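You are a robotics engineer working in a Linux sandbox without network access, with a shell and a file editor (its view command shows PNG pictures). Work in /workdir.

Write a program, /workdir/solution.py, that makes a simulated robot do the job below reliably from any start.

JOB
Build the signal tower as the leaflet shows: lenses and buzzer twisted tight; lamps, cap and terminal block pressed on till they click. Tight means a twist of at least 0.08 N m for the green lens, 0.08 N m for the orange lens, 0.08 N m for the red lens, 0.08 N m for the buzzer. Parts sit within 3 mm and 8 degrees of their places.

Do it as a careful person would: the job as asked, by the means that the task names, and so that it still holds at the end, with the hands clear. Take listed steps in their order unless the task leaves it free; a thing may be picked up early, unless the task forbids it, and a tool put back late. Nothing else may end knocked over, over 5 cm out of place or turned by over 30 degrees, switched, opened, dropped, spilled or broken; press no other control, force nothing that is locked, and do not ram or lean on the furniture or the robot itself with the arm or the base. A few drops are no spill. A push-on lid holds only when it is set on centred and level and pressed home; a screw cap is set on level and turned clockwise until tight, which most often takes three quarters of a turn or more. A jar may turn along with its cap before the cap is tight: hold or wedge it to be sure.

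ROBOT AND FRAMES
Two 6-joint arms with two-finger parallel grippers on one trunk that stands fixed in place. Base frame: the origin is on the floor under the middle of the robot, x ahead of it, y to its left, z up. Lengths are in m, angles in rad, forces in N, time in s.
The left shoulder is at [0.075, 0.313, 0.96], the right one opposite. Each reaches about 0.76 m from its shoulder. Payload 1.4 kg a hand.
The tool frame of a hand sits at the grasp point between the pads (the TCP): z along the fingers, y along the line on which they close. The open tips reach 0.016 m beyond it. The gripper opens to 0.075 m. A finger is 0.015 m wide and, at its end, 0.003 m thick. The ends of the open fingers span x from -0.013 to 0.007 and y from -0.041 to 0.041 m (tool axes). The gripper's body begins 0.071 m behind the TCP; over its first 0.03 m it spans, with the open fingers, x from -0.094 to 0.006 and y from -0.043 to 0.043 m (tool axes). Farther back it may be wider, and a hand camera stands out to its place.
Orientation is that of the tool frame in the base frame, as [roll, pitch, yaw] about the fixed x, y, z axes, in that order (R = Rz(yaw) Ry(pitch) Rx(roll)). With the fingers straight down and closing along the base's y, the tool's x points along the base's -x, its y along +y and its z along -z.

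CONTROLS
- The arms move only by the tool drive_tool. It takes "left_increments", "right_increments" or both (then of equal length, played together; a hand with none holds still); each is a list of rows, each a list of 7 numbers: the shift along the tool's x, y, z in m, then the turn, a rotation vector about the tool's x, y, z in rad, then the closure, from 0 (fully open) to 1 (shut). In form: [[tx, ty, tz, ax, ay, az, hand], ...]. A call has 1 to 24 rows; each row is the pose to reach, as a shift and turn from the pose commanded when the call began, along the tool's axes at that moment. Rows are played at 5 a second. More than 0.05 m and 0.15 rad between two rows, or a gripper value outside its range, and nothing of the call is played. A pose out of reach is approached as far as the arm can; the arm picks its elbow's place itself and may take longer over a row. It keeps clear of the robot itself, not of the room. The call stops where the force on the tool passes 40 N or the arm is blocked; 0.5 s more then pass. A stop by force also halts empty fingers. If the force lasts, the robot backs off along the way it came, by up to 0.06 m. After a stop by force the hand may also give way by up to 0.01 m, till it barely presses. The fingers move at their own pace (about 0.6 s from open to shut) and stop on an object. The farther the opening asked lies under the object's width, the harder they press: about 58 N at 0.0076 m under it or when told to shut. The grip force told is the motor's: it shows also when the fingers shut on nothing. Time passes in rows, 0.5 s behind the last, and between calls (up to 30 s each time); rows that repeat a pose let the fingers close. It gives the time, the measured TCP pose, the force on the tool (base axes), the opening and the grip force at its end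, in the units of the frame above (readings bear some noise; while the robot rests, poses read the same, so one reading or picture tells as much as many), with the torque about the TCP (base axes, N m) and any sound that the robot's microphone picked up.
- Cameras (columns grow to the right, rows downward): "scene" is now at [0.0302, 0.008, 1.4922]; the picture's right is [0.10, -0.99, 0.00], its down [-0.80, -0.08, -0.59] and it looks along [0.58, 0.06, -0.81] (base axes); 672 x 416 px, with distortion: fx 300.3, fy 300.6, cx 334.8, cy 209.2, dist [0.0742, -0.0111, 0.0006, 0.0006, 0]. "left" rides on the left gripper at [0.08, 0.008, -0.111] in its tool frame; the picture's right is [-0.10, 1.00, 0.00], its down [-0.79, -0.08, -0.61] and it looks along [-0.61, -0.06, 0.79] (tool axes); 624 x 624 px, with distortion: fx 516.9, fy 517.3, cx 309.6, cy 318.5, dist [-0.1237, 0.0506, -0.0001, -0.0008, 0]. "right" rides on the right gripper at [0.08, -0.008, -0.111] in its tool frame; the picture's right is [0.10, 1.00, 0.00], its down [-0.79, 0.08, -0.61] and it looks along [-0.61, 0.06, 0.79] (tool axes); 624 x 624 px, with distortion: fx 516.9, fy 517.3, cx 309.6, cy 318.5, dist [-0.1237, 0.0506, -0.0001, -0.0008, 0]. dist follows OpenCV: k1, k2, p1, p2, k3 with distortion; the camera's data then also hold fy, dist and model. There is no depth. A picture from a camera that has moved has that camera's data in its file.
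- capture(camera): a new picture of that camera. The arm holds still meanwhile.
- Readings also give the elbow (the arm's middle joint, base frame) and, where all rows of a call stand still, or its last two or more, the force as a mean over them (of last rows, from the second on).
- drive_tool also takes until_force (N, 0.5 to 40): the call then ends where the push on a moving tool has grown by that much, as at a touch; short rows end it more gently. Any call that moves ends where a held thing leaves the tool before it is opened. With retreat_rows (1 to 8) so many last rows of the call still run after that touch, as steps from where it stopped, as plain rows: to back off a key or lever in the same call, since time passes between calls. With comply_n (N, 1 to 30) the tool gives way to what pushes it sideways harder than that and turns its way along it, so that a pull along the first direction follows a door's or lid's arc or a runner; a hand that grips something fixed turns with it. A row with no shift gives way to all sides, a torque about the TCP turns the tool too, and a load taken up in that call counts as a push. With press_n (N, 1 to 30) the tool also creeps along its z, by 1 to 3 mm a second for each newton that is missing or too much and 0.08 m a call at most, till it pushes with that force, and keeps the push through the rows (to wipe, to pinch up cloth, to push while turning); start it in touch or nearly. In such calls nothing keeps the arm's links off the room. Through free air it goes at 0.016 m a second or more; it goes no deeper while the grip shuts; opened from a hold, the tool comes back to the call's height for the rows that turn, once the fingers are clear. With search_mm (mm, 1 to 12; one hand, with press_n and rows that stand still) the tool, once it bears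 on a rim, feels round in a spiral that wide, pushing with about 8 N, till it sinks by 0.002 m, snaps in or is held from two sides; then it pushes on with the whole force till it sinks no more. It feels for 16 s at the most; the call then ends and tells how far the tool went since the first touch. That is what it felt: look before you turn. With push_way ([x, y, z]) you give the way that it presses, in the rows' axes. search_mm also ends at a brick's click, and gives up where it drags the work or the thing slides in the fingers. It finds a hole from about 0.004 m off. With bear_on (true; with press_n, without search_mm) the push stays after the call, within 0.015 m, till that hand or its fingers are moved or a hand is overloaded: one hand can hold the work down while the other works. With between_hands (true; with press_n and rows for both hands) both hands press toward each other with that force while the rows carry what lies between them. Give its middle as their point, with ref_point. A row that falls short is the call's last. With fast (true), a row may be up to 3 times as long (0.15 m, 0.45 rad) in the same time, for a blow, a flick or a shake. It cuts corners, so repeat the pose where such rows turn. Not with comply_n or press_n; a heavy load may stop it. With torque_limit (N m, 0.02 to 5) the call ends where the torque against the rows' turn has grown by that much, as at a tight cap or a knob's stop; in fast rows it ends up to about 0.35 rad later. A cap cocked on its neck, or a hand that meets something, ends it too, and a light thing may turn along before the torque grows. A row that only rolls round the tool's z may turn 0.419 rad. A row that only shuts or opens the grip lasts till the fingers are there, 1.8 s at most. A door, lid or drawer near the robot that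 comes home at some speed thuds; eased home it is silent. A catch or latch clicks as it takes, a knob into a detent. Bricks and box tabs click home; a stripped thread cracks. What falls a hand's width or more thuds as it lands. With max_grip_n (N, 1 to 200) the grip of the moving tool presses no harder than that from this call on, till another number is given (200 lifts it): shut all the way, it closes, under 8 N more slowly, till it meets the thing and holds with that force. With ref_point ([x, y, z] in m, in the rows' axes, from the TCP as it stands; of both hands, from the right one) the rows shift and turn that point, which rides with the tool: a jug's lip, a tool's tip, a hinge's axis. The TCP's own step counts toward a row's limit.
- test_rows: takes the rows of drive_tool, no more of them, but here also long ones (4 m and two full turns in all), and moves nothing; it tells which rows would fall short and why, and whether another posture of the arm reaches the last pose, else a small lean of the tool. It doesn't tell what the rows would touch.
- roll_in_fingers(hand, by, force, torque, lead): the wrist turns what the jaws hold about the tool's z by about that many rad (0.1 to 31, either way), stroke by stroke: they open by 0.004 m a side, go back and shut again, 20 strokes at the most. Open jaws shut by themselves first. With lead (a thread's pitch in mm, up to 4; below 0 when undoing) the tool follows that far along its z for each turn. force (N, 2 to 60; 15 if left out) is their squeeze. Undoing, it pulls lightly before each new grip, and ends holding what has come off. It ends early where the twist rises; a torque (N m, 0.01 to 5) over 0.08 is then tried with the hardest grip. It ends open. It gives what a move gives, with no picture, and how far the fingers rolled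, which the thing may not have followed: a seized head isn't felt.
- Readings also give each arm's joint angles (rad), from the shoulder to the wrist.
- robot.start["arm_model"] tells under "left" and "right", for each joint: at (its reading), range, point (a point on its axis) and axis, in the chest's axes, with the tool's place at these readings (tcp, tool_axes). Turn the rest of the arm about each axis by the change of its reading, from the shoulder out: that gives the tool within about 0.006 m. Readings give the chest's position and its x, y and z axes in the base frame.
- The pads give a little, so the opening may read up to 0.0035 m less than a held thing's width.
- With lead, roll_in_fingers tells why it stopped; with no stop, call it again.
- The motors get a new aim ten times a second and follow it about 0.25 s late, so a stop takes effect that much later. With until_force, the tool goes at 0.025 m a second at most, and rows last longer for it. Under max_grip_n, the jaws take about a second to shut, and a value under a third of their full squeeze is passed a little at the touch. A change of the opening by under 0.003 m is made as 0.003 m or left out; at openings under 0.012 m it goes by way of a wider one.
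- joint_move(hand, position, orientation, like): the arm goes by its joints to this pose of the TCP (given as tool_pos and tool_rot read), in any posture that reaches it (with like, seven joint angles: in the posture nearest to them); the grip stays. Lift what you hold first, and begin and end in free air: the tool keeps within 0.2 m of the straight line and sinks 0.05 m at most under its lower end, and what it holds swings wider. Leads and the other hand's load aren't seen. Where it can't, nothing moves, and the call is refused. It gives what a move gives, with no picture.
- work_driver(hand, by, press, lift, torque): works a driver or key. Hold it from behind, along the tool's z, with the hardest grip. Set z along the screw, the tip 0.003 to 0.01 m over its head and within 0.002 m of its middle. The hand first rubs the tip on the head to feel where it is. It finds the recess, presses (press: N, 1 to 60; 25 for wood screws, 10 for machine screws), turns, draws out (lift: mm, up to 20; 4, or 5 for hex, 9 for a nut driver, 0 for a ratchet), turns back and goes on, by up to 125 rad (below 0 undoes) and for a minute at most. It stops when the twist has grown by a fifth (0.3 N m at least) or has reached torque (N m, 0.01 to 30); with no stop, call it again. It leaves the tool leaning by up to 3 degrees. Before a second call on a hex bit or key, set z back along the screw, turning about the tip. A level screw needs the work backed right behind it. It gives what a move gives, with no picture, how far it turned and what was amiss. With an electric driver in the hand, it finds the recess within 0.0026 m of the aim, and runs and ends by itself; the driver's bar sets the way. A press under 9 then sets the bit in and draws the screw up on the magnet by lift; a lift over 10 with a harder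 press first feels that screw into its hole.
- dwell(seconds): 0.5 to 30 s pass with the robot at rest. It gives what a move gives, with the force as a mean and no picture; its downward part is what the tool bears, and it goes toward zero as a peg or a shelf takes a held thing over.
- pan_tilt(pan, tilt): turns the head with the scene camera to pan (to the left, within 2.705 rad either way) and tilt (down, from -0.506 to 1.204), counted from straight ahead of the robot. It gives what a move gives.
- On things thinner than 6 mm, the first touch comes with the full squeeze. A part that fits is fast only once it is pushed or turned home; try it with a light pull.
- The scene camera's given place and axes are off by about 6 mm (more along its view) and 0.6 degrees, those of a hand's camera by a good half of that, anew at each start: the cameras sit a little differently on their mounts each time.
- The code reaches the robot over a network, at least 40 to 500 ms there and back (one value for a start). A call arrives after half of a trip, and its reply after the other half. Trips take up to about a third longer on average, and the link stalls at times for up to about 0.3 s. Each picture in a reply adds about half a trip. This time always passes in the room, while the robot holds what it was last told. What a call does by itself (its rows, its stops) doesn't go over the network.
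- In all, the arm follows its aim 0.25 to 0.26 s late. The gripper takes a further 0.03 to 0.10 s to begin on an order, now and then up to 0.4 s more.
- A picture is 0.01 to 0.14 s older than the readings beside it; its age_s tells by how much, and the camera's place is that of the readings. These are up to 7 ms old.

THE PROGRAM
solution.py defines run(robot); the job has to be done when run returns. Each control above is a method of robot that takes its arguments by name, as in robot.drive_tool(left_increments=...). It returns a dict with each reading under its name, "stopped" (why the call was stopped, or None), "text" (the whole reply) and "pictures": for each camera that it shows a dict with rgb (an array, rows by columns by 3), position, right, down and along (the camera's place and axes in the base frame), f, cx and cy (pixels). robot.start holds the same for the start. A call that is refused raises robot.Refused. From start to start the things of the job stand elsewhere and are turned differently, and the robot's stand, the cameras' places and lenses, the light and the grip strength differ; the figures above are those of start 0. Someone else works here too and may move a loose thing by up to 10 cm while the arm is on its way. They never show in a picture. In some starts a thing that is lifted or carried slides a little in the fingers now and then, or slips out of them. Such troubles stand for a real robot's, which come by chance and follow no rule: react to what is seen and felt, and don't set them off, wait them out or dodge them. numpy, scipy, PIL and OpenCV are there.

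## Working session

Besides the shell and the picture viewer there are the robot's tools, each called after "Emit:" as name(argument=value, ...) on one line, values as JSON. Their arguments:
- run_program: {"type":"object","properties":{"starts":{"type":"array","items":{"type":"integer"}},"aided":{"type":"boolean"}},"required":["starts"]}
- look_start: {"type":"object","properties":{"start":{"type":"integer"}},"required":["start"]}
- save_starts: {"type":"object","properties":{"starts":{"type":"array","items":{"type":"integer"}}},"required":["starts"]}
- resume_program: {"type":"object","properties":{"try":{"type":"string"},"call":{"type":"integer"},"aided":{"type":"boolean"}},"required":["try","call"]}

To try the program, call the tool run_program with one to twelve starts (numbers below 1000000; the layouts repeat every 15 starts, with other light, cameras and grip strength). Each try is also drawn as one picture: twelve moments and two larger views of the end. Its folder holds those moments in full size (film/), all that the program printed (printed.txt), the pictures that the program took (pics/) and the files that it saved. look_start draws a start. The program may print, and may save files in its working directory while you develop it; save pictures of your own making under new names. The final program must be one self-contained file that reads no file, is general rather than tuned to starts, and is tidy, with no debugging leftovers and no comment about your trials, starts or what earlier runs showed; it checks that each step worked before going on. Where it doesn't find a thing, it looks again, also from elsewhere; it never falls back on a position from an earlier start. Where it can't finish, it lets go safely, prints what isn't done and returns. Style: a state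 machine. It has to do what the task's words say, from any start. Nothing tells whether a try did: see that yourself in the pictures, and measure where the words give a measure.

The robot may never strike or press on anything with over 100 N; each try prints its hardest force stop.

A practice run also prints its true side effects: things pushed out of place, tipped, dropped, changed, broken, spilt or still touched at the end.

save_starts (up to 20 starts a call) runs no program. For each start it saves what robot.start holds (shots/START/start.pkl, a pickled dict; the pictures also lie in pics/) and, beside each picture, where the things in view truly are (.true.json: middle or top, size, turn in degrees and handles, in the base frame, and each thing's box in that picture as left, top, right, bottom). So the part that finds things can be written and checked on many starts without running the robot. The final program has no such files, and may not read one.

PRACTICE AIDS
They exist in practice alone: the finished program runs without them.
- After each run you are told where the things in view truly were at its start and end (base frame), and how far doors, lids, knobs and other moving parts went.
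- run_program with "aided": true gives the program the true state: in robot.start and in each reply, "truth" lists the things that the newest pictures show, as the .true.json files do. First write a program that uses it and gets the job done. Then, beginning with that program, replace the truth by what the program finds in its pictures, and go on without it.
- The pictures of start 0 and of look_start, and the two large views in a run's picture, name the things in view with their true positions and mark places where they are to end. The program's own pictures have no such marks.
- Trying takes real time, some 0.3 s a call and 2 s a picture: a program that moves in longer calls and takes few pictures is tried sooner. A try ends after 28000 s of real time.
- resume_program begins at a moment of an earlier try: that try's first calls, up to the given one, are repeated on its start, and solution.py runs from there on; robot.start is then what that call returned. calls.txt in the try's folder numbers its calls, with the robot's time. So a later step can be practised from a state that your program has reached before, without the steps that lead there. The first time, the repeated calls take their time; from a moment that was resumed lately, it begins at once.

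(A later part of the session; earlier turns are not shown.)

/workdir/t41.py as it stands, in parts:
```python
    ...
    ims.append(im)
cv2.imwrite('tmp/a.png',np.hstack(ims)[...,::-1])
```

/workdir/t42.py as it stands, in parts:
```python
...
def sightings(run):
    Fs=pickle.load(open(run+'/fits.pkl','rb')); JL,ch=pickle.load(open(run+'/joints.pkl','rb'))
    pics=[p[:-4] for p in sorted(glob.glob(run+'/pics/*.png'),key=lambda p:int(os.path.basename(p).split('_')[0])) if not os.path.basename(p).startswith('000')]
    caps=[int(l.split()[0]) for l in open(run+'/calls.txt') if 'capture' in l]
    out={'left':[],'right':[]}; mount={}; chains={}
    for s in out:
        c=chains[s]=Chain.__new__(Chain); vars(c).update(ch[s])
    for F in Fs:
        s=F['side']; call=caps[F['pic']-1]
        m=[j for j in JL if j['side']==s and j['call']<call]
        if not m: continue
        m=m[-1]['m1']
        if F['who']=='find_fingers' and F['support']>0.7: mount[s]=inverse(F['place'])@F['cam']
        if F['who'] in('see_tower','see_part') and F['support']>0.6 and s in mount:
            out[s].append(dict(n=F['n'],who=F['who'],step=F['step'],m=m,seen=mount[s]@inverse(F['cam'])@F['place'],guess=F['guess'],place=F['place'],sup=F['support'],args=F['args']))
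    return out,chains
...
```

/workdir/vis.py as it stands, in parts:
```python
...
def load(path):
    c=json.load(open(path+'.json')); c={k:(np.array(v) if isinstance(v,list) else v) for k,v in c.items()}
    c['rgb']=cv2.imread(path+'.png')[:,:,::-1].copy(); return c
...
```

Emit:
run_program(starts=[165,166,167,168,169,170,171,172,173,174,175,176])

```text
start 165: the program ran to its end; ended at 1162 s after 559 calls; force stops 0; side effects: none; picture: runs/045_start165/film.png
truly, at the start (base frame, m): tower foot middle [0.528, 0.088, 0.765], turned 159.0 degrees; joint ring middle [0.44, -0.107, 0.769], turned -76.0 degrees; joint ring middle [0.483, -0.278, 0.769], turned -76.0 degrees; joint ring middle [0.517, -0.088, 0.769], turned -76.0 degrees; joint ring middle [0.561, -0.258, 0.769], turned -76.0 degrees; green lamp middle [0.474, 0.488, 0.774], turned -84.0 degrees; green lens middle [0.656, 0.33, 0.781], turned -84.0 degrees; orange lamp middle [0.492, 0.313, 0.774], turned -84.0 degrees; orange lens middle [0.563, 0.409, 0.781], turned -84.0 degrees; red lamp middle [0.483, 0.4, 0.774], turned -84.0 degrees; red lens middle [0.638, 0.505, 0.781], turned -84.0 degrees; buzzer middle [0.6, -0.067, 0.776], turned -76.0 degrees; tower cap middle [0.643, -0.238, 0.767], turned -76.0 degrees; terminal block middle [0.461, -0.192, 0.765], turned -76.0 degrees; tower parts board middle [0.563, 0.409, 0.75], turned -84.0 degrees; tower fittings board middle [0.539, -0.173, 0.753], turned -76.0 degrees
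truly, at the end (base frame, m): tower foot middle [0.527, 0.088, 0.765], turned 157.0 degrees; joint ring middle [0.526, 0.088, 0.82], turned -60.0 degrees; joint ring middle [0.527, 0.088, 0.894], turned -96.0 degrees; joint ring middle [0.527, 0.088, 0.782], turned -61.0 degrees; joint ring middle [0.527, 0.088, 0.857], turned -52.0 degrees; green lens middle [0.527, 0.088, 0.807], turned 67.0 degrees; orange lens middle [0.527, 0.088, 0.844], turned 58.0 degrees; red lamp middle [0.527, 0.088, 0.879], turned -124.0 degrees; red lens middle [0.527, 0.088, 0.881], turned 49.0 degrees; buzzer middle [0.527, 0.088, 0.913], turned 118.0 degrees; tower cap middle [0.527, 0.088, 0.93], turned -42.0 degrees; terminal block middle [0.492, 0.139, 0.768], turned -23.0 degrees; tower fittings board middle [0.539, -0.173, 0.753], turned -76.0 degrees; tower parts board middle [0.563, 0.409, 0.75], turned -84.0 degrees
The tower is built.

start 166: the program ran to its end; ended at 1150 s after 585 calls; force stops 0; side effects: none; picture: runs/045_start166/film.png
truly, at the start (base frame, m): tower foot middle [0.527, 0.091, 0.765], turned -75.0 degrees; joint ring middle [0.362, -0.21, 0.769], turned -63.0 degrees; joint ring middle [0.441, -0.367, 0.769], turned -63.0 degrees; joint ring middle [0.433, -0.174, 0.769], turned -63.0 degrees; joint ring middle [0.512, -0.331, 0.769], turned -63.0 degrees; green lamp middle [0.384, 0.463, 0.774], turned -91.0 degrees; green lens middle [0.546, 0.285, 0.781], turned -91.0 degrees; orange lamp middle [0.381, 0.287, 0.774], turned -91.0 degrees; orange lens middle [0.462, 0.374, 0.781], turned -91.0 degrees; red lamp middle [0.382, 0.375, 0.774], turned -91.0 degrees; red lens middle [0.549, 0.46, 0.781], turned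 -91.0 degrees; buzzer middle [0.509, -0.136, 0.776], turned -63.0 degrees; tower cap middle [0.588, -0.293, 0.767], turned -63.0 degrees; terminal block middle [0.401, -0.288, 0.765], turned -63.0 degrees; tower parts board middle [0.462, 0.374, 0.75], turned -91.0 degrees; tower fittings board middle [0.473, -0.252, 0.753], turned -63.0 degrees
truly, at the end (base frame, m): tower foot middle [0.527, 0.091, 0.765], turned -77.0 degrees; joint ring middle [0.526, 0.091, 0.82], turned -24.0 degrees; joint ring middle [0.526, 0.091, 0.894], turned 6.0 degrees; joint ring middle [0.526, 0.091, 0.857], turned 7.0 degrees; green lens middle [0.527, 0.091, 0.807], turned 66.0 degrees; orange lens middle [0.527, 0.091, 0.844], turned 54.0 degrees; red lens middle [0.527, 0.091, 0.881], turned 47.0 degrees; buzzer middle [0.527, 0.091, 0.913], turned 140.0 degrees; tower cap middle [0.527, 0.091, 0.93], turned -24.0 degrees; terminal block middle [0.506, 0.033, 0.768], turned -77.0 degrees; tower fittings board middle [0.473, -0.252, 0.753], turned -63.0 degrees; tower parts board middle [0.462, 0.374, 0.75], turned -91.0 degrees
The tower is built.

start 167: the program ran to its end; ended at 1021 s after 548 calls; force stops 0; side effects: none; picture: runs/045_start167/film.png
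truly, at the start (base frame, m): tower foot middle [0.506, 0.043, 0.765], turned -104.0 degrees; joint ring middle [0.382, -0.191, 0.769], turned -74.0 degrees; joint ring middle [0.429, -0.36, 0.769], turned -74.0 degrees; joint ring middle [0.46, -0.169, 0.769], turned -74.0 degrees; joint ring middle [0.506, -0.339, 0.769], turned -74.0 degrees; green lamp middle [0.382, 0.385, 0.774], turned -91.0 degrees; green lens middle [0.545, 0.206, 0.781], turned -91.0 degrees; orange lamp middle [0.38, 0.209, 0.774], turned -91.0 degrees; orange lens middle [0.461, 0.295, 0.781], turned -91.0 degrees; red lamp middle [0.381, 0.297, 0.774], turned -91.0 degrees; red lens middle [0.547, 0.382, 0.781], turned -91.0 degrees; buzzer middle [0.541, -0.146, 0.776], turned -74.0 degrees; tower cap middle [0.588, -0.316, 0.767], turned -74.0 degrees; terminal block middle [0.406, -0.275, 0.765], turned -74.0 degrees; tower parts board middle [0.461, 0.295, 0.75], turned -91.0 degrees; tower fittings board middle [0.483, -0.254, 0.753], turned -74.0 degrees
truly, at the end (base frame, m): tower foot middle [0.504, 0.044, 0.765], turned -109.0 degrees; joint ring middle [0.504, 0.044, 0.82], turned -55.0 degrees; joint ring middle [0.504, 0.045, 0.894], turned -53.0 degrees; joint ring middle [0.504, 0.044, 0.782], turned -57.0 degrees; joint ring middle [0.504, 0.044, 0.857], turned -54.0 degrees; green lens middle [0.504, 0.044, 0.807], turned 66.0 degrees; orange lens middle [0.504, 0.044, 0.844], turned 57.0 degrees; red lamp middle [0.504, 0.045, 0.879], turned -123.0 degrees; red lens middle [0.504, 0.044, 0.881], turned 48.0 degrees; buzzer middle [0.504, 0.044, 0.913], turned 125.0 degrees; tower cap middle [0.504, 0.044, 0.93], turned -35.0 degrees; terminal block middle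 [0.455, 0.006, 0.768], turned -109.0 degrees; tower fittings board middle [0.483, -0.254, 0.753], turned -74.0 degrees; tower parts board middle [0.461, 0.295, 0.75], turned -91.0 degrees
green lens: it isn't home
The tower is built.

start 168: the program ran to its end; ended at 1162 s after 543 calls; force stops 0; side effects: none; picture: runs/045_start168/film.png
truly, at the start (base frame, m): tower foot middle [0.555, 0.013, 0.765], turned -5.0 degrees; joint ring middle [0.363, -0.243, 0.769], turned -66.0 degrees; joint ring middle [0.433, -0.404, 0.769], turned -66.0 degrees; joint ring middle [0.436, -0.211, 0.769], turned -66.0 degrees; joint ring middle [0.506, -0.373, 0.769], turned -66.0 degrees; green lamp middle [0.463, 0.366, 0.774], turned -85.0 degrees; green lens middle [0.641, 0.204, 0.781], turned -85.0 degrees; orange lamp middle [0.477, 0.19, 0.774], turned -85.0 degrees; orange lens middle [0.549, 0.285, 0.781], turned -85.0 degrees; red lamp middle [0.47, 0.278, 0.774], turned -85.0 degrees; red lens middle [0.627, 0.379, 0.781], turned -85.0 degrees; buzzer middle [0.514, -0.177, 0.776], turned -66.0 degrees; tower cap middle [0.584, -0.338, 0.767], turned -66.0 degrees; terminal block middle [0.398, -0.324, 0.765], turned -66.0 degrees; tower fittings board middle [0.471, -0.292, 0.753], turned -66.0 degrees; tower parts board middle [0.549, 0.285, 0.75], turned -85.0 degrees
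truly, at the end (base frame, m): tower foot middle [0.554, 0.014, 0.765], turned -6.0 degrees; joint ring middle [0.554, 0.014, 0.82], turned -58.0 degrees; joint ring middle [0.554, 0.014, 0.894], turned -7.0 degrees; joint ring middle [0.554, 0.014, 0.782], turned -58.0 degrees; joint ring middle [0.555, 0.014, 0.857], turned -2.0 degrees; green lens middle [0.554, 0.014, 0.807], turned 72.0 degrees; orange lens middle [0.554, 0.014, 0.844], turned 64.0 degrees; red lamp middle [0.554, 0.014, 0.879], turned -114.0 degrees; red lens middle [0.554, 0.014, 0.881], turned 55.0 degrees; buzzer middle [0.554, 0.014, 0.913], turned 130.0 degrees; tower cap middle [0.554, 0.014, 0.93], turned -27.0 degrees; terminal block middle [0.602, -0.025, 0.768], turned -8.0 degrees; tower fittings board middle [0.471, -0.292, 0.753], turned -66.0 degrees; tower parts board middle [0.549, 0.285, 0.75], turned -85.0 degrees
cap: it isn't where it was
The tower is built.

start 169: the program ran to its end; ended at 1228 s after 547 calls; force stops 0; side effects: none; picture: runs/045_start169/film.png
truly, at the start (base frame, m): tower foot middle [0.422, 0.141, 0.765], turned 67.0 degrees; joint ring middle [0.407, -0.098, 0.769], turned -107.0 degrees; joint ring middle [0.356, -0.266, 0.769], turned -107.0 degrees; joint ring middle [0.483, -0.121, 0.769], turned -107.0 degrees; joint ring middle [0.433, -0.289, 0.769], turned -107.0 degrees; green lamp middle [0.397, 0.518, 0.774], turned -97.0 degrees; green lens middle [0.54, 0.324, 0.781], turned -97.0 degrees; orange lamp middle [0.376, 0.343, 0.774], turned -97.0 degrees; orange lens middle [0.466, 0.421, 0.781], turned -97.0 degrees; red lamp middle [0.387, 0.431, 0.774], turned -97.0 degrees; red lens middle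 [0.561, 0.498, 0.781], turned -97.0 degrees; buzzer middle [0.565, -0.145, 0.776], turned -107.0 degrees; tower cap middle [0.514, -0.314, 0.767], turned -107.0 degrees; terminal block middle [0.382, -0.182, 0.765], turned -107.0 degrees; tower parts board middle [0.466, 0.421, 0.75], turned -97.0 degrees; tower fittings board middle [0.458, -0.205, 0.753], turned -107.0 degrees
truly, at the end (base frame, m): tower foot middle [0.42, 0.142, 0.765], turned 64.0 degrees; joint ring middle [0.42, 0.142, 0.782], turned -99.0 degrees; joint ring middle [0.421, 0.142, 0.857], turned -41.0 degrees; joint ring middle [0.421, 0.141, 0.82], turned -97.0 degrees; joint ring middle [0.42, 0.141, 0.894], turned -41.0 degrees; green lens middle [0.42, 0.142, 0.807], turned 53.0 degrees; orange lens middle [0.42, 0.142, 0.844], turned 41.0 degrees; red lamp middle [0.42, 0.142, 0.879], turned -144.0 degrees; red lens middle [0.42, 0.142, 0.881], turned 33.0 degrees; buzzer middle [0.42, 0.142, 0.913], turned 105.0 degrees; tower cap middle [0.42, 0.142, 0.93], turned -55.0 degrees; terminal block middle [0.474, 0.173, 0.768], turned -116.0 degrees; tower fittings board middle [0.458, -0.205, 0.753], turned -107.0 degrees; tower parts board middle [0.466, 0.421, 0.75], turned -97.0 degrees
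The tower is built.

start 170: the program ran to its end; ended at 1051 s after 570 calls; force stops 0; side effects: none; picture: runs/045_start170/film.png
truly, at the start (base frame, m): tower foot middle [0.502, 0.197, 0.765], turned 89.0 degrees; joint ring middle [0.355, 0.052, 0.769], turned -99.0 degrees; joint ring middle [0.327, -0.122, 0.769], turned -99.0 degrees; joint ring middle [0.434, 0.039, 0.769], turned -99.0 degrees; joint ring middle [0.406, -0.134, 0.769], turned -99.0 degrees; green lamp middle [0.418, 0.546, 0.774], turned -89.0 degrees; green lens middle [0.585, 0.371, 0.781], turned -89.0 degrees; orange lamp middle [0.42, 0.37, 0.774], turned -89.0 degrees; orange lens middle [0.499, 0.458, 0.781], turned -89.0 degrees; red lamp middle [0.419, 0.458, 0.774], turned -89.0 degrees; red lens middle [0.583, 0.547, 0.781], turned -89.0 degrees; buzzer middle [0.518, 0.026, 0.776], turned -99.0 degrees; tower cap middle [0.49, -0.148, 0.767], turned -99.0 degrees; terminal block middle [0.341, -0.035, 0.765], turned -99.0 degrees; tower fittings board middle [0.42, -0.048, 0.753], turned -99.0 degrees; tower parts board middle [0.499, 0.458, 0.75], turned -89.0 degrees
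truly, at the end (base frame, m): tower foot middle [0.499, 0.197, 0.765], turned 84.0 degrees; joint ring middle [0.499, 0.197, 0.894], turned -31.0 degrees; joint ring middle [0.499, 0.198, 0.782], turned -109.0 degrees; joint ring middle [0.499, 0.197, 0.857], turned -50.0 degrees; green lens middle [0.499, 0.197, 0.807], turned 65.0 degrees; orange lens middle [0.499, 0.197, 0.844], turned 55.0 degrees; red lens middle [0.499, 0.197, 0.881], turned 49.0 degrees; buzzer middle [0.499, 0.197, 0.913], turned 97.0 degrees; tower cap middle [0.499, 0.197, 0.93], turned -67.0 degrees; terminal block middle [0.538, 0.246, 0.768], turned -96.0 degrees; tower parts board middle [0.499, 0.458, 0.75], turned -89.0 degrees; tower fittings board middle [0.42, -0.048, 0.753], turned -99.0 degrees
terminal block: a pose is out of reach
The tower is built.

start 171: the program ran to its end; ended at 1088 s after 576 calls; force stops 0; side effects: none; picture: runs/045_start171/film.png
truly, at the start (base frame, m): tower foot middle [0.521, 0.022, 0.765], turned 3.0 degrees; joint ring middle [0.415, -0.26, 0.769], turned -76.0 degrees; joint ring middle [0.459, -0.431, 0.769], turned -76.0 degrees; joint ring middle [0.493, -0.24, 0.769], turned -76.0 degrees; joint ring middle [0.537, -0.411, 0.769], turned -76.0 degrees; green lamp middle [0.453, 0.415, 0.774], turned -102.0 degrees; green lens middle [0.576, 0.207, 0.781], turned -102.0 degrees; orange lamp middle [0.415, 0.243, 0.774], turned -102.0 degrees; orange lens middle [0.512, 0.311, 0.781], turned -102.0 degrees; red lamp middle [0.434, 0.329, 0.774], turned -102.0 degrees; red lens middle [0.614, 0.379, 0.781], turned -102.0 degrees; buzzer middle [0.575, -0.219, 0.776], turned -76.0 degrees; tower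 cap middle [0.619, -0.39, 0.767], turned -76.0 degrees; terminal block middle [0.437, -0.345, 0.765], turned -76.0 degrees; tower parts board middle [0.512, 0.311, 0.75], turned -102.0 degrees; tower fittings board middle [0.515, -0.325, 0.753], turned -76.0 degrees
truly, at the end (base frame, m): tower foot middle [0.521, 0.023, 0.765], turned 2.0 degrees; joint ring middle [0.521, 0.022, 0.82], turned -56.0 degrees; joint ring middle [0.521, 0.023, 0.894], turned 2.0 degrees; joint ring middle [0.521, 0.023, 0.857], turned -55.0 degrees; green lens middle [0.521, 0.023, 0.807], turned 56.0 degrees; orange lens middle [0.521, 0.023, 0.844], turned 44.0 degrees; red lamp middle [0.52, 0.022, 0.879], turned -139.0 degrees; red lens middle [0.521, 0.023, 0.881], turned 66.0 degrees; buzzer middle [0.521, 0.023, 0.913], turned 130.0 degrees; tower cap middle [0.521, 0.023, 0.93], turned -32.0 degrees; terminal block middle [0.574, -0.009, 0.768], turned 3.0 degrees; tower fittings board middle [0.515, -0.325, 0.753], turned -76.0 degrees; tower parts board middle [0.512, 0.311, 0.75], turned -102.0 degrees
red lens: it isn't where it was
The tower is built.

start 172: the program ran to its end; ended at 1278 s after 597 calls; force stops 0; side effects: none; picture: runs/045_start172/film.png
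truly, at the start (base frame, m): tower foot middle [0.522, 0.024, 0.765], turned -128.0 degrees; joint ring middle [0.451, -0.171, 0.769], turned -94.0 degrees; joint ring middle [0.439, -0.347, 0.769], turned -94.0 degrees; joint ring middle [0.531, -0.177, 0.769], turned -94.0 degrees; joint ring middle [0.519, -0.352, 0.769], turned -94.0 degrees; green lamp middle [0.426, 0.4, 0.774], turned -71.0 degrees; green lens middle [0.639, 0.287, 0.781], turned -71.0 degrees; orange lamp middle [0.483, 0.234, 0.774], turned -71.0 degrees; orange lens middle [0.53, 0.343, 0.781], turned -71.0 degrees; red lamp middle [0.455, 0.317, 0.774], turned -71.0 degrees; red lens middle [0.582, 0.453, 0.781], turned -71.0 degrees; buzzer middle [0.616, -0.183, 0.776], turned -94.0 degrees; tower cap middle [0.604, -0.358, 0.767], turned -94.0 degrees; terminal block middle [0.445, -0.259, 0.765], turned -94.0 degrees; tower fittings board middle [0.525, -0.265, 0.753], turned -94.0 degrees; tower parts board middle [0.53, 0.343, 0.75], turned -71.0 degrees
truly, at the end (base frame, m): tower foot middle [0.586, -0.015, 0.765], turned -130.0 degrees; joint ring middle [0.585, -0.015, 0.82], turned -63.0 degrees; joint ring middle [0.586, -0.015, 0.894], turned -60.0 degrees; joint ring middle [0.586, -0.015, 0.782], turned -64.0 degrees; joint ring middle [0.586, -0.015, 0.857], turned -62.0 degrees; green lens middle [0.586, -0.015, 0.807], turned 77.0 degrees; orange lens middle [0.586, -0.015, 0.844], turned 71.0 degrees; red lamp middle [0.586, -0.015, 0.879], turned -105.0 degrees; red lens middle [0.586, -0.015, 0.881], turned 61.0 degrees; buzzer middle [0.586, -0.015, 0.913], turned 103.0 degrees; tower cap middle [0.586, -0.015, 0.93], turned -59.0 degrees; terminal block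 middle [0.527, -0.033, 0.768], turned -130.0 degrees; tower fittings board middle [0.525, -0.265, 0.753], turned -94.0 degrees; tower parts board middle [0.53, 0.343, 0.75], turned -71.0 degrees
terminal block: the tower isn't where it was
The tower is built.

start 173: the program ran to its end; ended at 1087 s after 541 calls; force stops 0; side effects: none; picture: runs/045_start173/film.png
truly, at the start (base frame, m): tower foot middle [0.471, 0.026, 0.765], turned -178.0 degrees; joint ring middle [0.313, -0.171, 0.769], turned -87.0 degrees; joint ring middle [0.324, -0.347, 0.769], turned -87.0 degrees; joint ring middle [0.393, -0.166, 0.769], turned -87.0 degrees; joint ring middle [0.403, -0.342, 0.769], turned -87.0 degrees; green lamp middle [0.326, 0.44, 0.774], turned -72.0 degrees; green lens middle [0.537, 0.324, 0.781], turned -72.0 degrees; orange lamp middle [0.38, 0.273, 0.774], turned -72.0 degrees; orange lens middle [0.429, 0.381, 0.781], turned -72.0 degrees; red lamp middle [0.353, 0.356, 0.774], turned -72.0 degrees; red lens middle [0.482, 0.491, 0.781], turned -72.0 degrees; buzzer middle [0.477, -0.161, 0.776], turned -87.0 degrees; tower cap middle [0.488, -0.337, 0.767], turned -87.0 degrees; terminal block middle [0.318, -0.259, 0.765], turned -87.0 degrees; tower fittings board middle [0.398, -0.254, 0.753], turned -87.0 degrees; tower parts board middle [0.429, 0.381, 0.75], turned -72.0 degrees
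truly, at the end (base frame, m): tower foot middle [0.471, 0.027, 0.765], turned -180.0 degrees; joint ring middle [0.47, 0.026, 0.82], turned -108.0 degrees; joint ring middle [0.471, 0.026, 0.894], turned -57.0 degrees; joint ring middle [0.47, 0.027, 0.782], turned -60.0 degrees; joint ring middle [0.47, 0.027, 0.857], turned -51.0 degrees; green lens middle [0.471, 0.027, 0.807], turned 71.0 degrees; orange lens middle [0.471, 0.027, 0.844], turned 65.0 degrees; red lamp middle [0.47, 0.027, 0.879], turned -115.0 degrees; red lens middle [0.471, 0.027, 0.881], turned 50.0 degrees; buzzer middle [0.471, 0.027, 0.913], turned 114.0 degrees; tower cap middle [0.471, 0.027, 0.93], turned -42.0 degrees; terminal block middle [0.418, 0.061, 0.768], turned 0.0 degrees; tower fittings board middle [0.398, -0.254, 0.753], turned -87.0 degrees; tower parts board middle [0.429, 0.381, 0.75], turned -72.0 degrees
The tower is built.

start 174: the program ran to its end; ended at 1051 s after 542 calls; force stops 0; side effects: none; picture: runs/045_start174/film.png
truly, at the start (base frame, m): tower foot middle [0.517, -0.036, 0.765], turned -157.0 degrees; joint ring middle [0.366, -0.216, 0.769], turned -104.0 degrees; joint ring middle [0.323, -0.387, 0.769], turned -104.0 degrees; joint ring middle [0.444, -0.236, 0.769], turned -104.0 degrees; joint ring middle [0.4, -0.406, 0.769], turned -104.0 degrees; green lamp middle [0.378, 0.309, 0.774], turned -82.0 degrees; green lens middle [0.566, 0.158, 0.781], turned -82.0 degrees; orange lamp middle [0.402, 0.135, 0.774], turned -82.0 degrees; orange lens middle [0.469, 0.233, 0.781], turned -82.0 degrees; red lamp middle [0.39, 0.222, 0.774], turned -82.0 degrees; red lens middle [0.541, 0.332, 0.781], turned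 -82.0 degrees; buzzer middle [0.526, -0.257, 0.776], turned -104.0 degrees; tower cap middle [0.483, -0.427, 0.767], turned -104.0 degrees; terminal block middle [0.345, -0.301, 0.765], turned -104.0 degrees; tower parts board middle [0.469, 0.233, 0.75], turned -82.0 degrees; tower fittings board middle [0.422, -0.321, 0.753], turned -104.0 degrees
truly, at the end (base frame, m): tower foot middle [0.517, -0.036, 0.765], turned -157.0 degrees; joint ring middle [0.516, -0.036, 0.82], turned -116.0 degrees; joint ring middle [0.516, -0.036, 0.894], turned -59.0 degrees; joint ring middle [0.517, -0.036, 0.782], turned -60.0 degrees; joint ring middle [0.516, -0.036, 0.857], turned -59.0 degrees; green lens middle [0.517, -0.036, 0.807], turned 72.0 degrees; orange lens middle [0.517, -0.036, 0.844], turned 70.0 degrees; red lamp middle [0.516, -0.036, 0.879], turned -107.0 degrees; red lens middle [0.517, -0.036, 0.881], turned 57.0 degrees; buzzer middle [0.517, -0.036, 0.913], turned 108.0 degrees; tower cap middle [0.517, -0.036, 0.93], turned -59.0 degrees; terminal block middle [0.455, -0.025, 0.768], turned 22.0 degrees; tower fittings board middle [0.422, -0.321, 0.753], turned -104.0 degrees; tower parts board middle [0.469, 0.233, 0.75], turned -82.0 degrees
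The tower is built.

start 175: the program ran to its end; ended at 1055 s after 544 calls; force stops 0; side effects: none; picture: runs/045_start175/film.png
truly, at the start (base frame, m): tower foot middle [0.438, 0.162, 0.765], turned -89.0 degrees; joint ring middle [0.32, 0.011, 0.769], turned -89.0 degrees; joint ring middle [0.323, -0.165, 0.769], turned -89.0 degrees; joint ring middle [0.4, 0.012, 0.769], turned -89.0 degrees; joint ring middle [0.403, -0.164, 0.769], turned -89.0 degrees; green lamp middle [0.321, 0.561, 0.774], turned -77.0 degrees; green lens middle [0.522, 0.427, 0.781], turned -77.0 degrees; orange lamp middle [0.361, 0.39, 0.774], turned -77.0 degrees; orange lens middle [0.419, 0.494, 0.781], turned -77.0 degrees; red lamp middle [0.341, 0.476, 0.774], turned -77.0 degrees; red lens middle [0.482, 0.599, 0.781], turned -77.0 degrees; buzzer middle [0.485, 0.013, 0.776], turned -89.0 degrees; tower cap middle [0.487, -0.163, 0.767], turned -89.0 degrees; terminal block middle [0.321, -0.077, 0.765], turned -89.0 degrees; tower fittings board middle [0.401, -0.076, 0.753], turned -89.0 degrees; tower parts board middle [0.419, 0.494, 0.75], turned -77.0 degrees
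truly, at the end (base frame, m): tower foot middle [0.438, 0.162, 0.765], turned -90.0 degrees; joint ring middle [0.438, 0.162, 0.82], turned -36.0 degrees; joint ring middle [0.437, 0.163, 0.894], turned -19.0 degrees; joint ring middle [0.438, 0.162, 0.782], turned -55.0 degrees; joint ring middle [0.438, 0.163, 0.857], turned -53.0 degrees; green lens middle [0.438, 0.162, 0.807], turned 67.0 degrees; orange lens middle [0.438, 0.162, 0.844], turned 55.0 degrees; red lens middle [0.438, 0.162, 0.881], turned 48.0 degrees; buzzer middle [0.438, 0.162, 0.913], turned 105.0 degrees; tower cap middle [0.438, 0.162, 0.93], turned -56.0 degrees; terminal block middle [0.404, 0.11, 0.768], turned -89.0 degrees; tower parts board middle [0.419, 0.494, 0.75], turned -77.0 degrees; tower fittings board middle [0.401, -0.076, 0.753], turned -89.0 degrees
The tower is built.

start 176: the program ran to its end; ended at 1266 s after 614 calls; force stops 0; side effects: none; picture: runs/045_start176/film.png
truly, at the start (base frame, m): tower foot middle [0.57, 0.077, 0.765], turned -40.0 degrees; joint ring middle [0.375, -0.14, 0.769], turned -85.0 degrees; joint ring middle [0.391, -0.315, 0.769], turned -85.0 degrees; joint ring middle [0.455, -0.133, 0.769], turned -85.0 degrees; joint ring middle [0.471, -0.308, 0.769], turned -85.0 degrees; green lamp middle [0.457, 0.472, 0.774], turned -86.0 degrees; green lens middle [0.634, 0.309, 0.781], turned -86.0 degrees; orange lamp middle [0.47, 0.297, 0.774], turned -86.0 degrees; orange lens middle [0.543, 0.39, 0.781], turned -86.0 degrees; red lamp middle [0.463, 0.385, 0.774], turned -86.0 degrees; red lens middle [0.621, 0.484, 0.781], turned -86.0 degrees; buzzer middle [0.539, -0.125, 0.776], turned -85.0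 degrees; tower cap middle [0.555, -0.3, 0.767], turned -85.0 degrees; terminal block middle [0.383, -0.228, 0.765], turned -85.0 degrees; tower parts board middle [0.543, 0.39, 0.75], turned -86.0 degrees; tower fittings board middle [0.463, -0.22, 0.753], turned -85.0 degrees
truly, at the end (base frame, m): tower foot middle [0.568, 0.077, 0.765], turned -43.0 degrees; joint ring middle [0.568, 0.077, 0.82], turned -42.0 degrees; joint ring middle [0.569, 0.077, 0.857], turned -55.0 degrees; green lens middle [0.568, 0.077, 0.807], turned 66.0 degrees; orange lens middle [0.568, 0.077, 0.844], turned 59.0 degrees; red lamp middle [0.568, 0.077, 0.879], turned -123.0 degrees; red lens middle [0.568, 0.077, 0.881], turned 52.0 degrees; buzzer middle [0.568, 0.077, 0.913], turned 111.0 degrees; tower cap middle [0.568, 0.077, 0.93], turned -49.0 degrees; terminal block middle [0.583, 0.017, 0.768], turned -42.0 degrees; tower fittings board middle [0.463, -0.22, 0.753], turned -85.0 degrees; tower parts board middle [0.543, 0.39, 0.75], turned -86.0 degrees
orange lamp: it isn't where it was
The tower is built.
```

View /workdir/runs/045_start176/film.png

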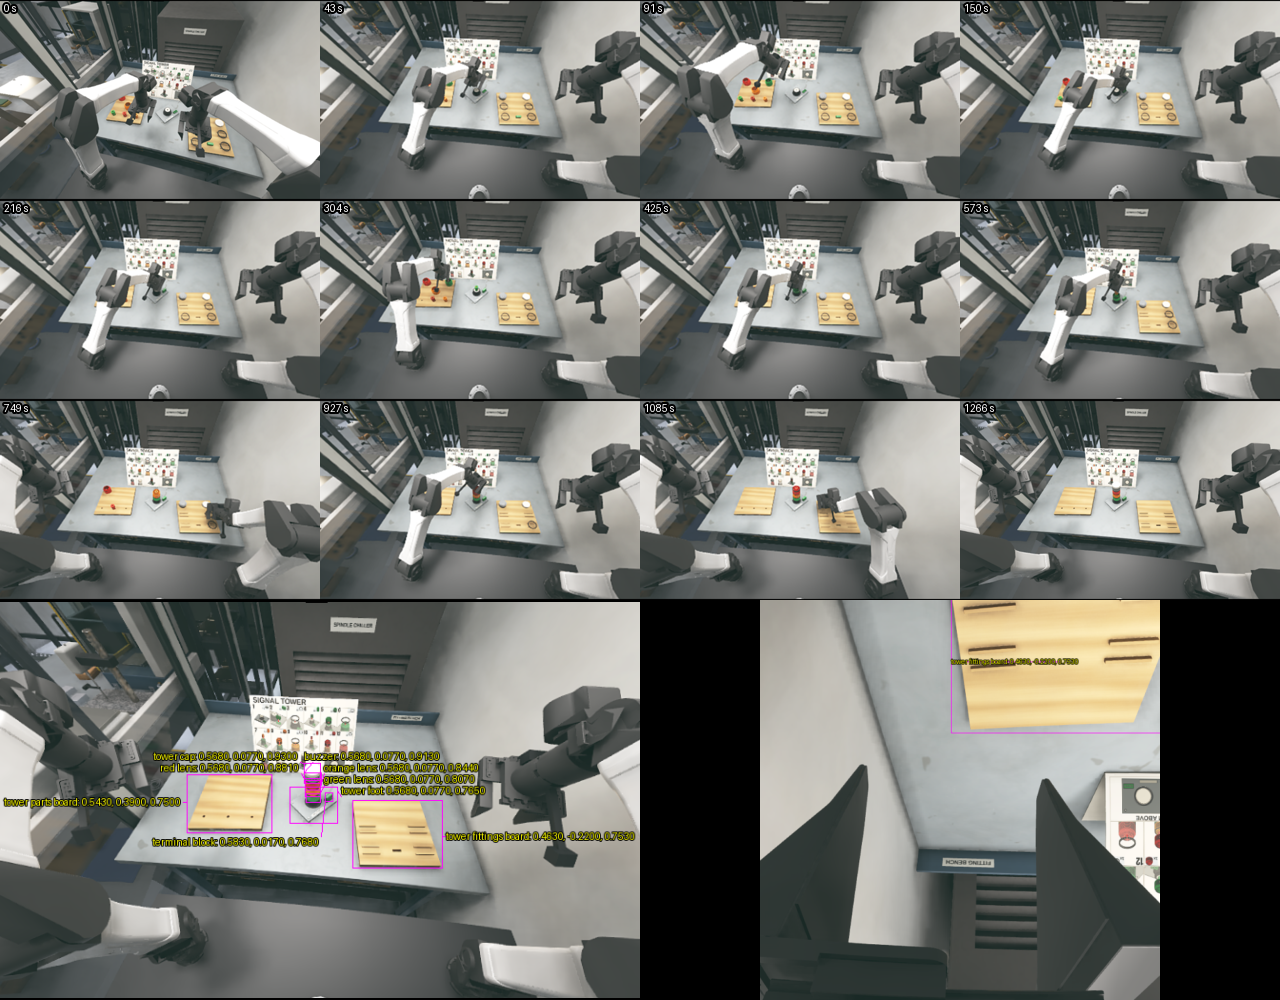

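```bash
cd /workdir; ls runs/045_start176 runs/045_start176/film; ls runs/045_start176/pics | tail -5; grep -c . runs/045_start176/calls.txt; tail -5 runs/045_start176/calls.txt | cut -c1-200
```

```text
runs/045_start176:
calls.txt
film
film.png
pics
printed.txt
solution.py

runs/045_start176/film:
00_0s.png
01_43s.png
02_91s.png
03_150s.png
04_216s.png
05_304s.png
06_425s.png
07_573s.png
08_749s.png
09_927s.png
10_1085s.png
11_1266s.png
658_right.png
661_right.json
661_right.png
668_right.json
668_right.png
614
610 1259.5 s drive_tool
611 1262.3 s drive_tool
612 1262.5 s capture
613 1264.4 s drive_tool
614 1265.9 s joint_move
```

```bash
cd /workdir; python3 - <<'E'
import glob,cv2,numpy as np
ims=[]
for d in sorted(glob.glob('runs/045_start*')):
    f=sorted([p for p in glob.glob(d+'/pics/*.png') if 'scene' not in p],key=lambda p:int(p.split('/')[-1].split('_')[0]))[-1]
    im=cv2.resize(cv2.imread(f),(400,400),interpolation=cv2.INTER_AREA); cv2.putText(im,d[-3:],(5,25),0,0.8,(0,255,255),2); ims.append(im)
cv2.imwrite('tmp/a.png',np.vstack([np.hstack(ims[i:i+4]) for i in (0,4,8)]))
ims=[]
for d in sorted(glob.glob('runs/045_start*')):
    im=cv2.imread(sorted(glob.glob(d+'/film/*.png'))[-1]); h,w=im.shape[:2]
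    im=cv2.resize(im[int(.25*h):int(.8*h),int(.15*w):int(.85*w)],(540,264),interpolation=cv2.INTER_CUBIC); cv2.putText(im,d[-3:],(5,25),0,0.8,(0,255,255),2); ims.append(im)
cv2.imwrite('tmp/b.png',np.vstack([np.hstack(ims[i:i+3]) for i in (0,3,6,9)]))
E
```

```text
(no output)
```

View /workdir/tmp/a.png

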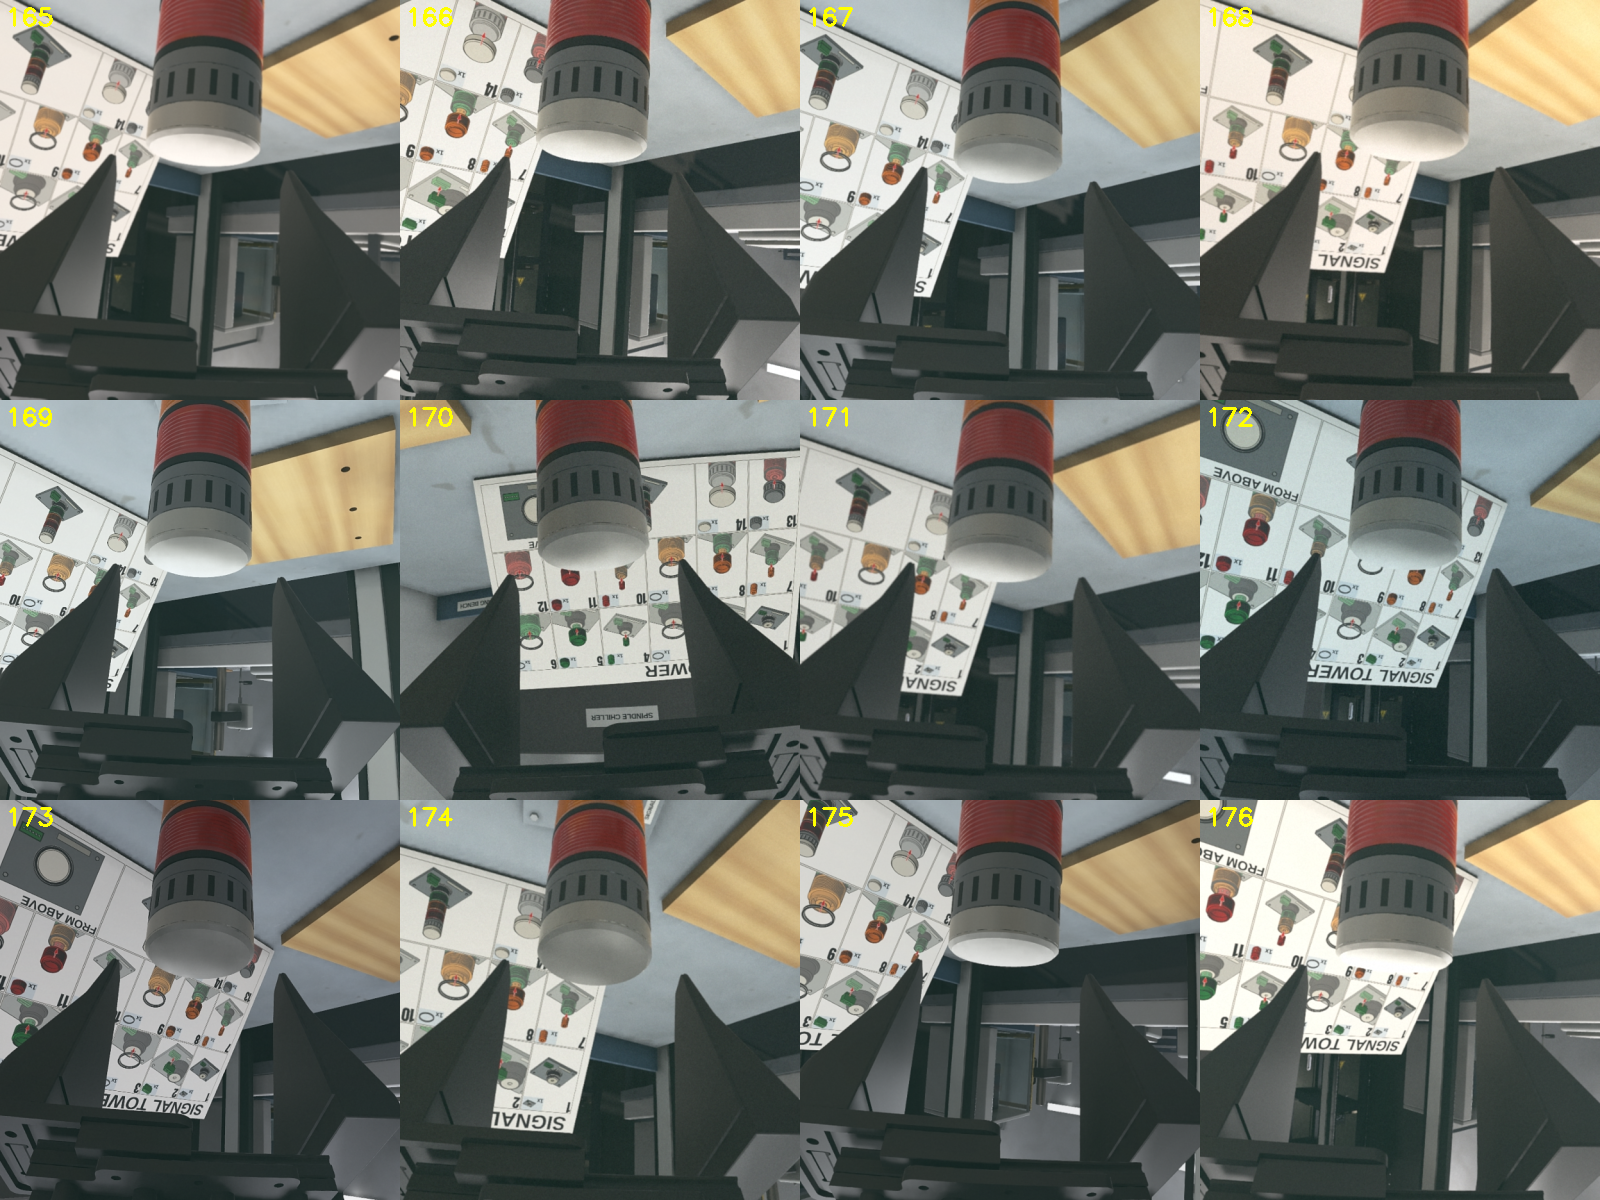

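View /workdir/tmp/b.png

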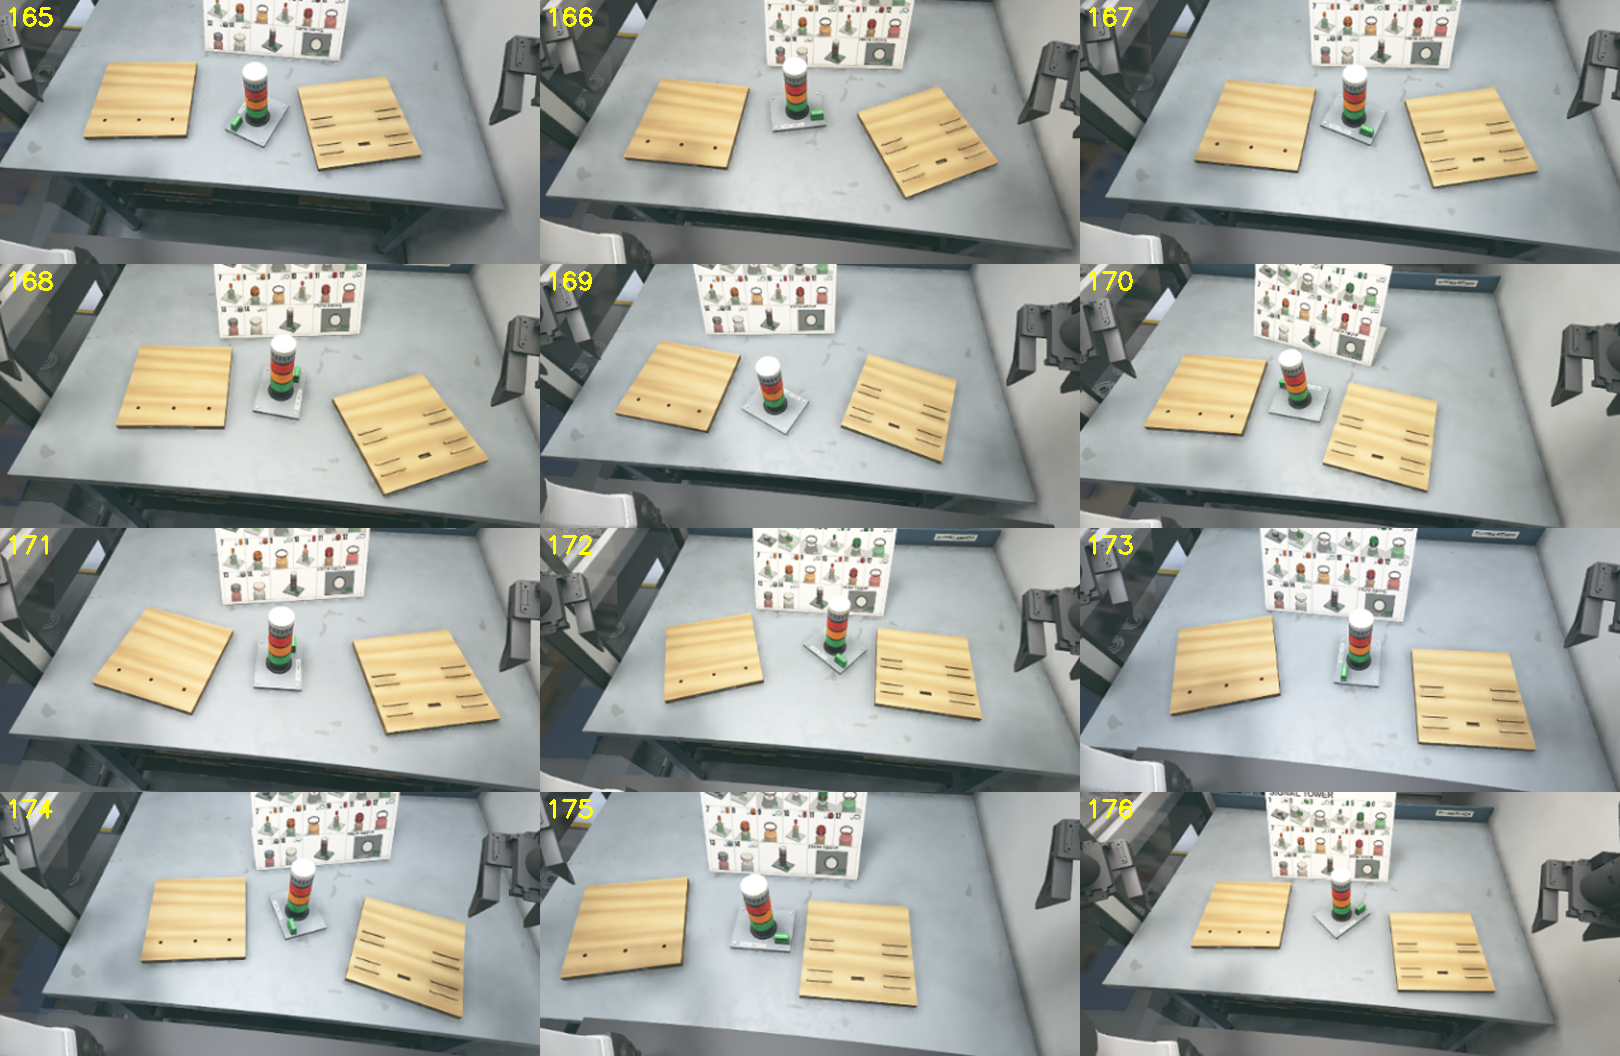

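```bash
cd /workdir; python3 - <<'E'
import glob,cv2,numpy as np
ims=[]
for d in ['runs/045_start165','runs/045_start166','runs/045_start173']:
    fs=sorted([p for p in glob.glob(d+'/pics/*.png') if 'scene' not in p],key=lambda p:int(p.split('/')[-1].split('_')[0]))
    print(d,len(fs),[f.split('/')[-1] for f in fs[:22]])
E
grep -n "terminal" start0/pics/000_scene.json | head -3; ls shots/0/pics; python3 -c "
import json;t=json.load(open('shots/0/pics/000_scene.true.json'));t=t if isinstance(t,list) else t.get('things',t)
for x in t:
  if 'term' in x['name'] or 'foot' in x['name']: print(x)"
```

```text
runs/045_start165 97 ['000_left.png', '000_right.png', '011_left.png', '012_left.png', '015_left.png', '017_left.png', '020_left.png', '027_right.png', '028_right.png', '031_right.png', '033_right.png', '036_right.png', '042_right.png', '050_left.png', '053_left.png', '064_left.png', '069_left.png', '071_left.png', '078_left.png', '082_left.png', '095_left.png', '099_left.png']
runs/045_start166 88 ['000_left.png', '000_right.png', '011_left.png', '012_left.png', '015_left.png', '017_left.png', '020_left.png', '026_right.png', '027_right.png', '030_right.png', '032_right.png', '035_right.png', '041_right.png', '044_right.png', '047_right.png', '059_right.png', '065_right.png', '074_right.png', '078_right.png', '081_right.png', '084_right.png', '095_right.png']
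runs/045_start173 89 ['000_left.png', '000_right.png', '011_left.png', '012_left.png', '015_left.png', '017_left.png', '020_left.png', '026_right.png', '027_right.png', '030_right.png', '032_right.png', '035_right.png', '041_right.png', '044_right.png', '047_right.png', '058_right.png', '064_right.png', '073_right.png', '077_right.png', '080_right.png', '083_right.png', '093_right.png']
000_left.json
000_left.png
000_left.true.json
000_right.json
000_right.png
000_right.true.json
000_scene.json
000_scene.png
000_scene.true.json
{'name': 'tower foot', 'centre': [0.528, 0.088, 0.765], 'size': [0.15, 0.12, 0.051], 'yaw': 159.0, 'tilt': 0, 'foot_top_z': [0.74, 0.791], 'box': [297, 193, 355, 246]}
{'name': 'terminal block', 'centre': [0.461, -0.192, 0.765], 'size': [0.034, 0.014, 0.026], 'yaw': -76.0, 'tilt': 0, 'foot_top_z': [0.752, 0.778], 'box': [418, 237, 433, 247]}
```

```bash
cd /workdir; python3 - <<'E'
import glob,cv2,numpy as np
fs=['165/pics/050_left','165/pics/053_left','165/pics/082_left','166/pics/044_right','166/pics/047_right','166/pics/084_right','173/pics/047_right','173/pics/083_right']
ims=[]
for f in fs:
    im=cv2.imread('runs/045_start'+f+'.png')[::-1,::-1][250:624,125:499]; im=cv2.resize(im,(400,400)); cv2.putText(im,f,(5,25),0,0.6,(0,255,255),2); ims.append(im)
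top=np.vstack([np.hstack(ims[:4]),np.hstack(ims[4:])])
row=[]
for d in ('172','173','170'):
    f=sorted([p for p in glob.glob('runs/045_start'+d+'/pics/*.png') if 'scene' not in p],key=lambda p:int(p.split('/')[-1].split('_')[0]))[-1]
    row.append(cv2.resize(cv2.imread(f)[::-1,::-1][200:624,200:624],(533,533),interpolation=cv2.INTER_CUBIC))
row=np.pad(np.hstack(row),((0,0),(0,1),(0,0)))
cv2.imwrite('tmp/a.png',np.vstack([top,row]))
E
```

```text
(no output)
```

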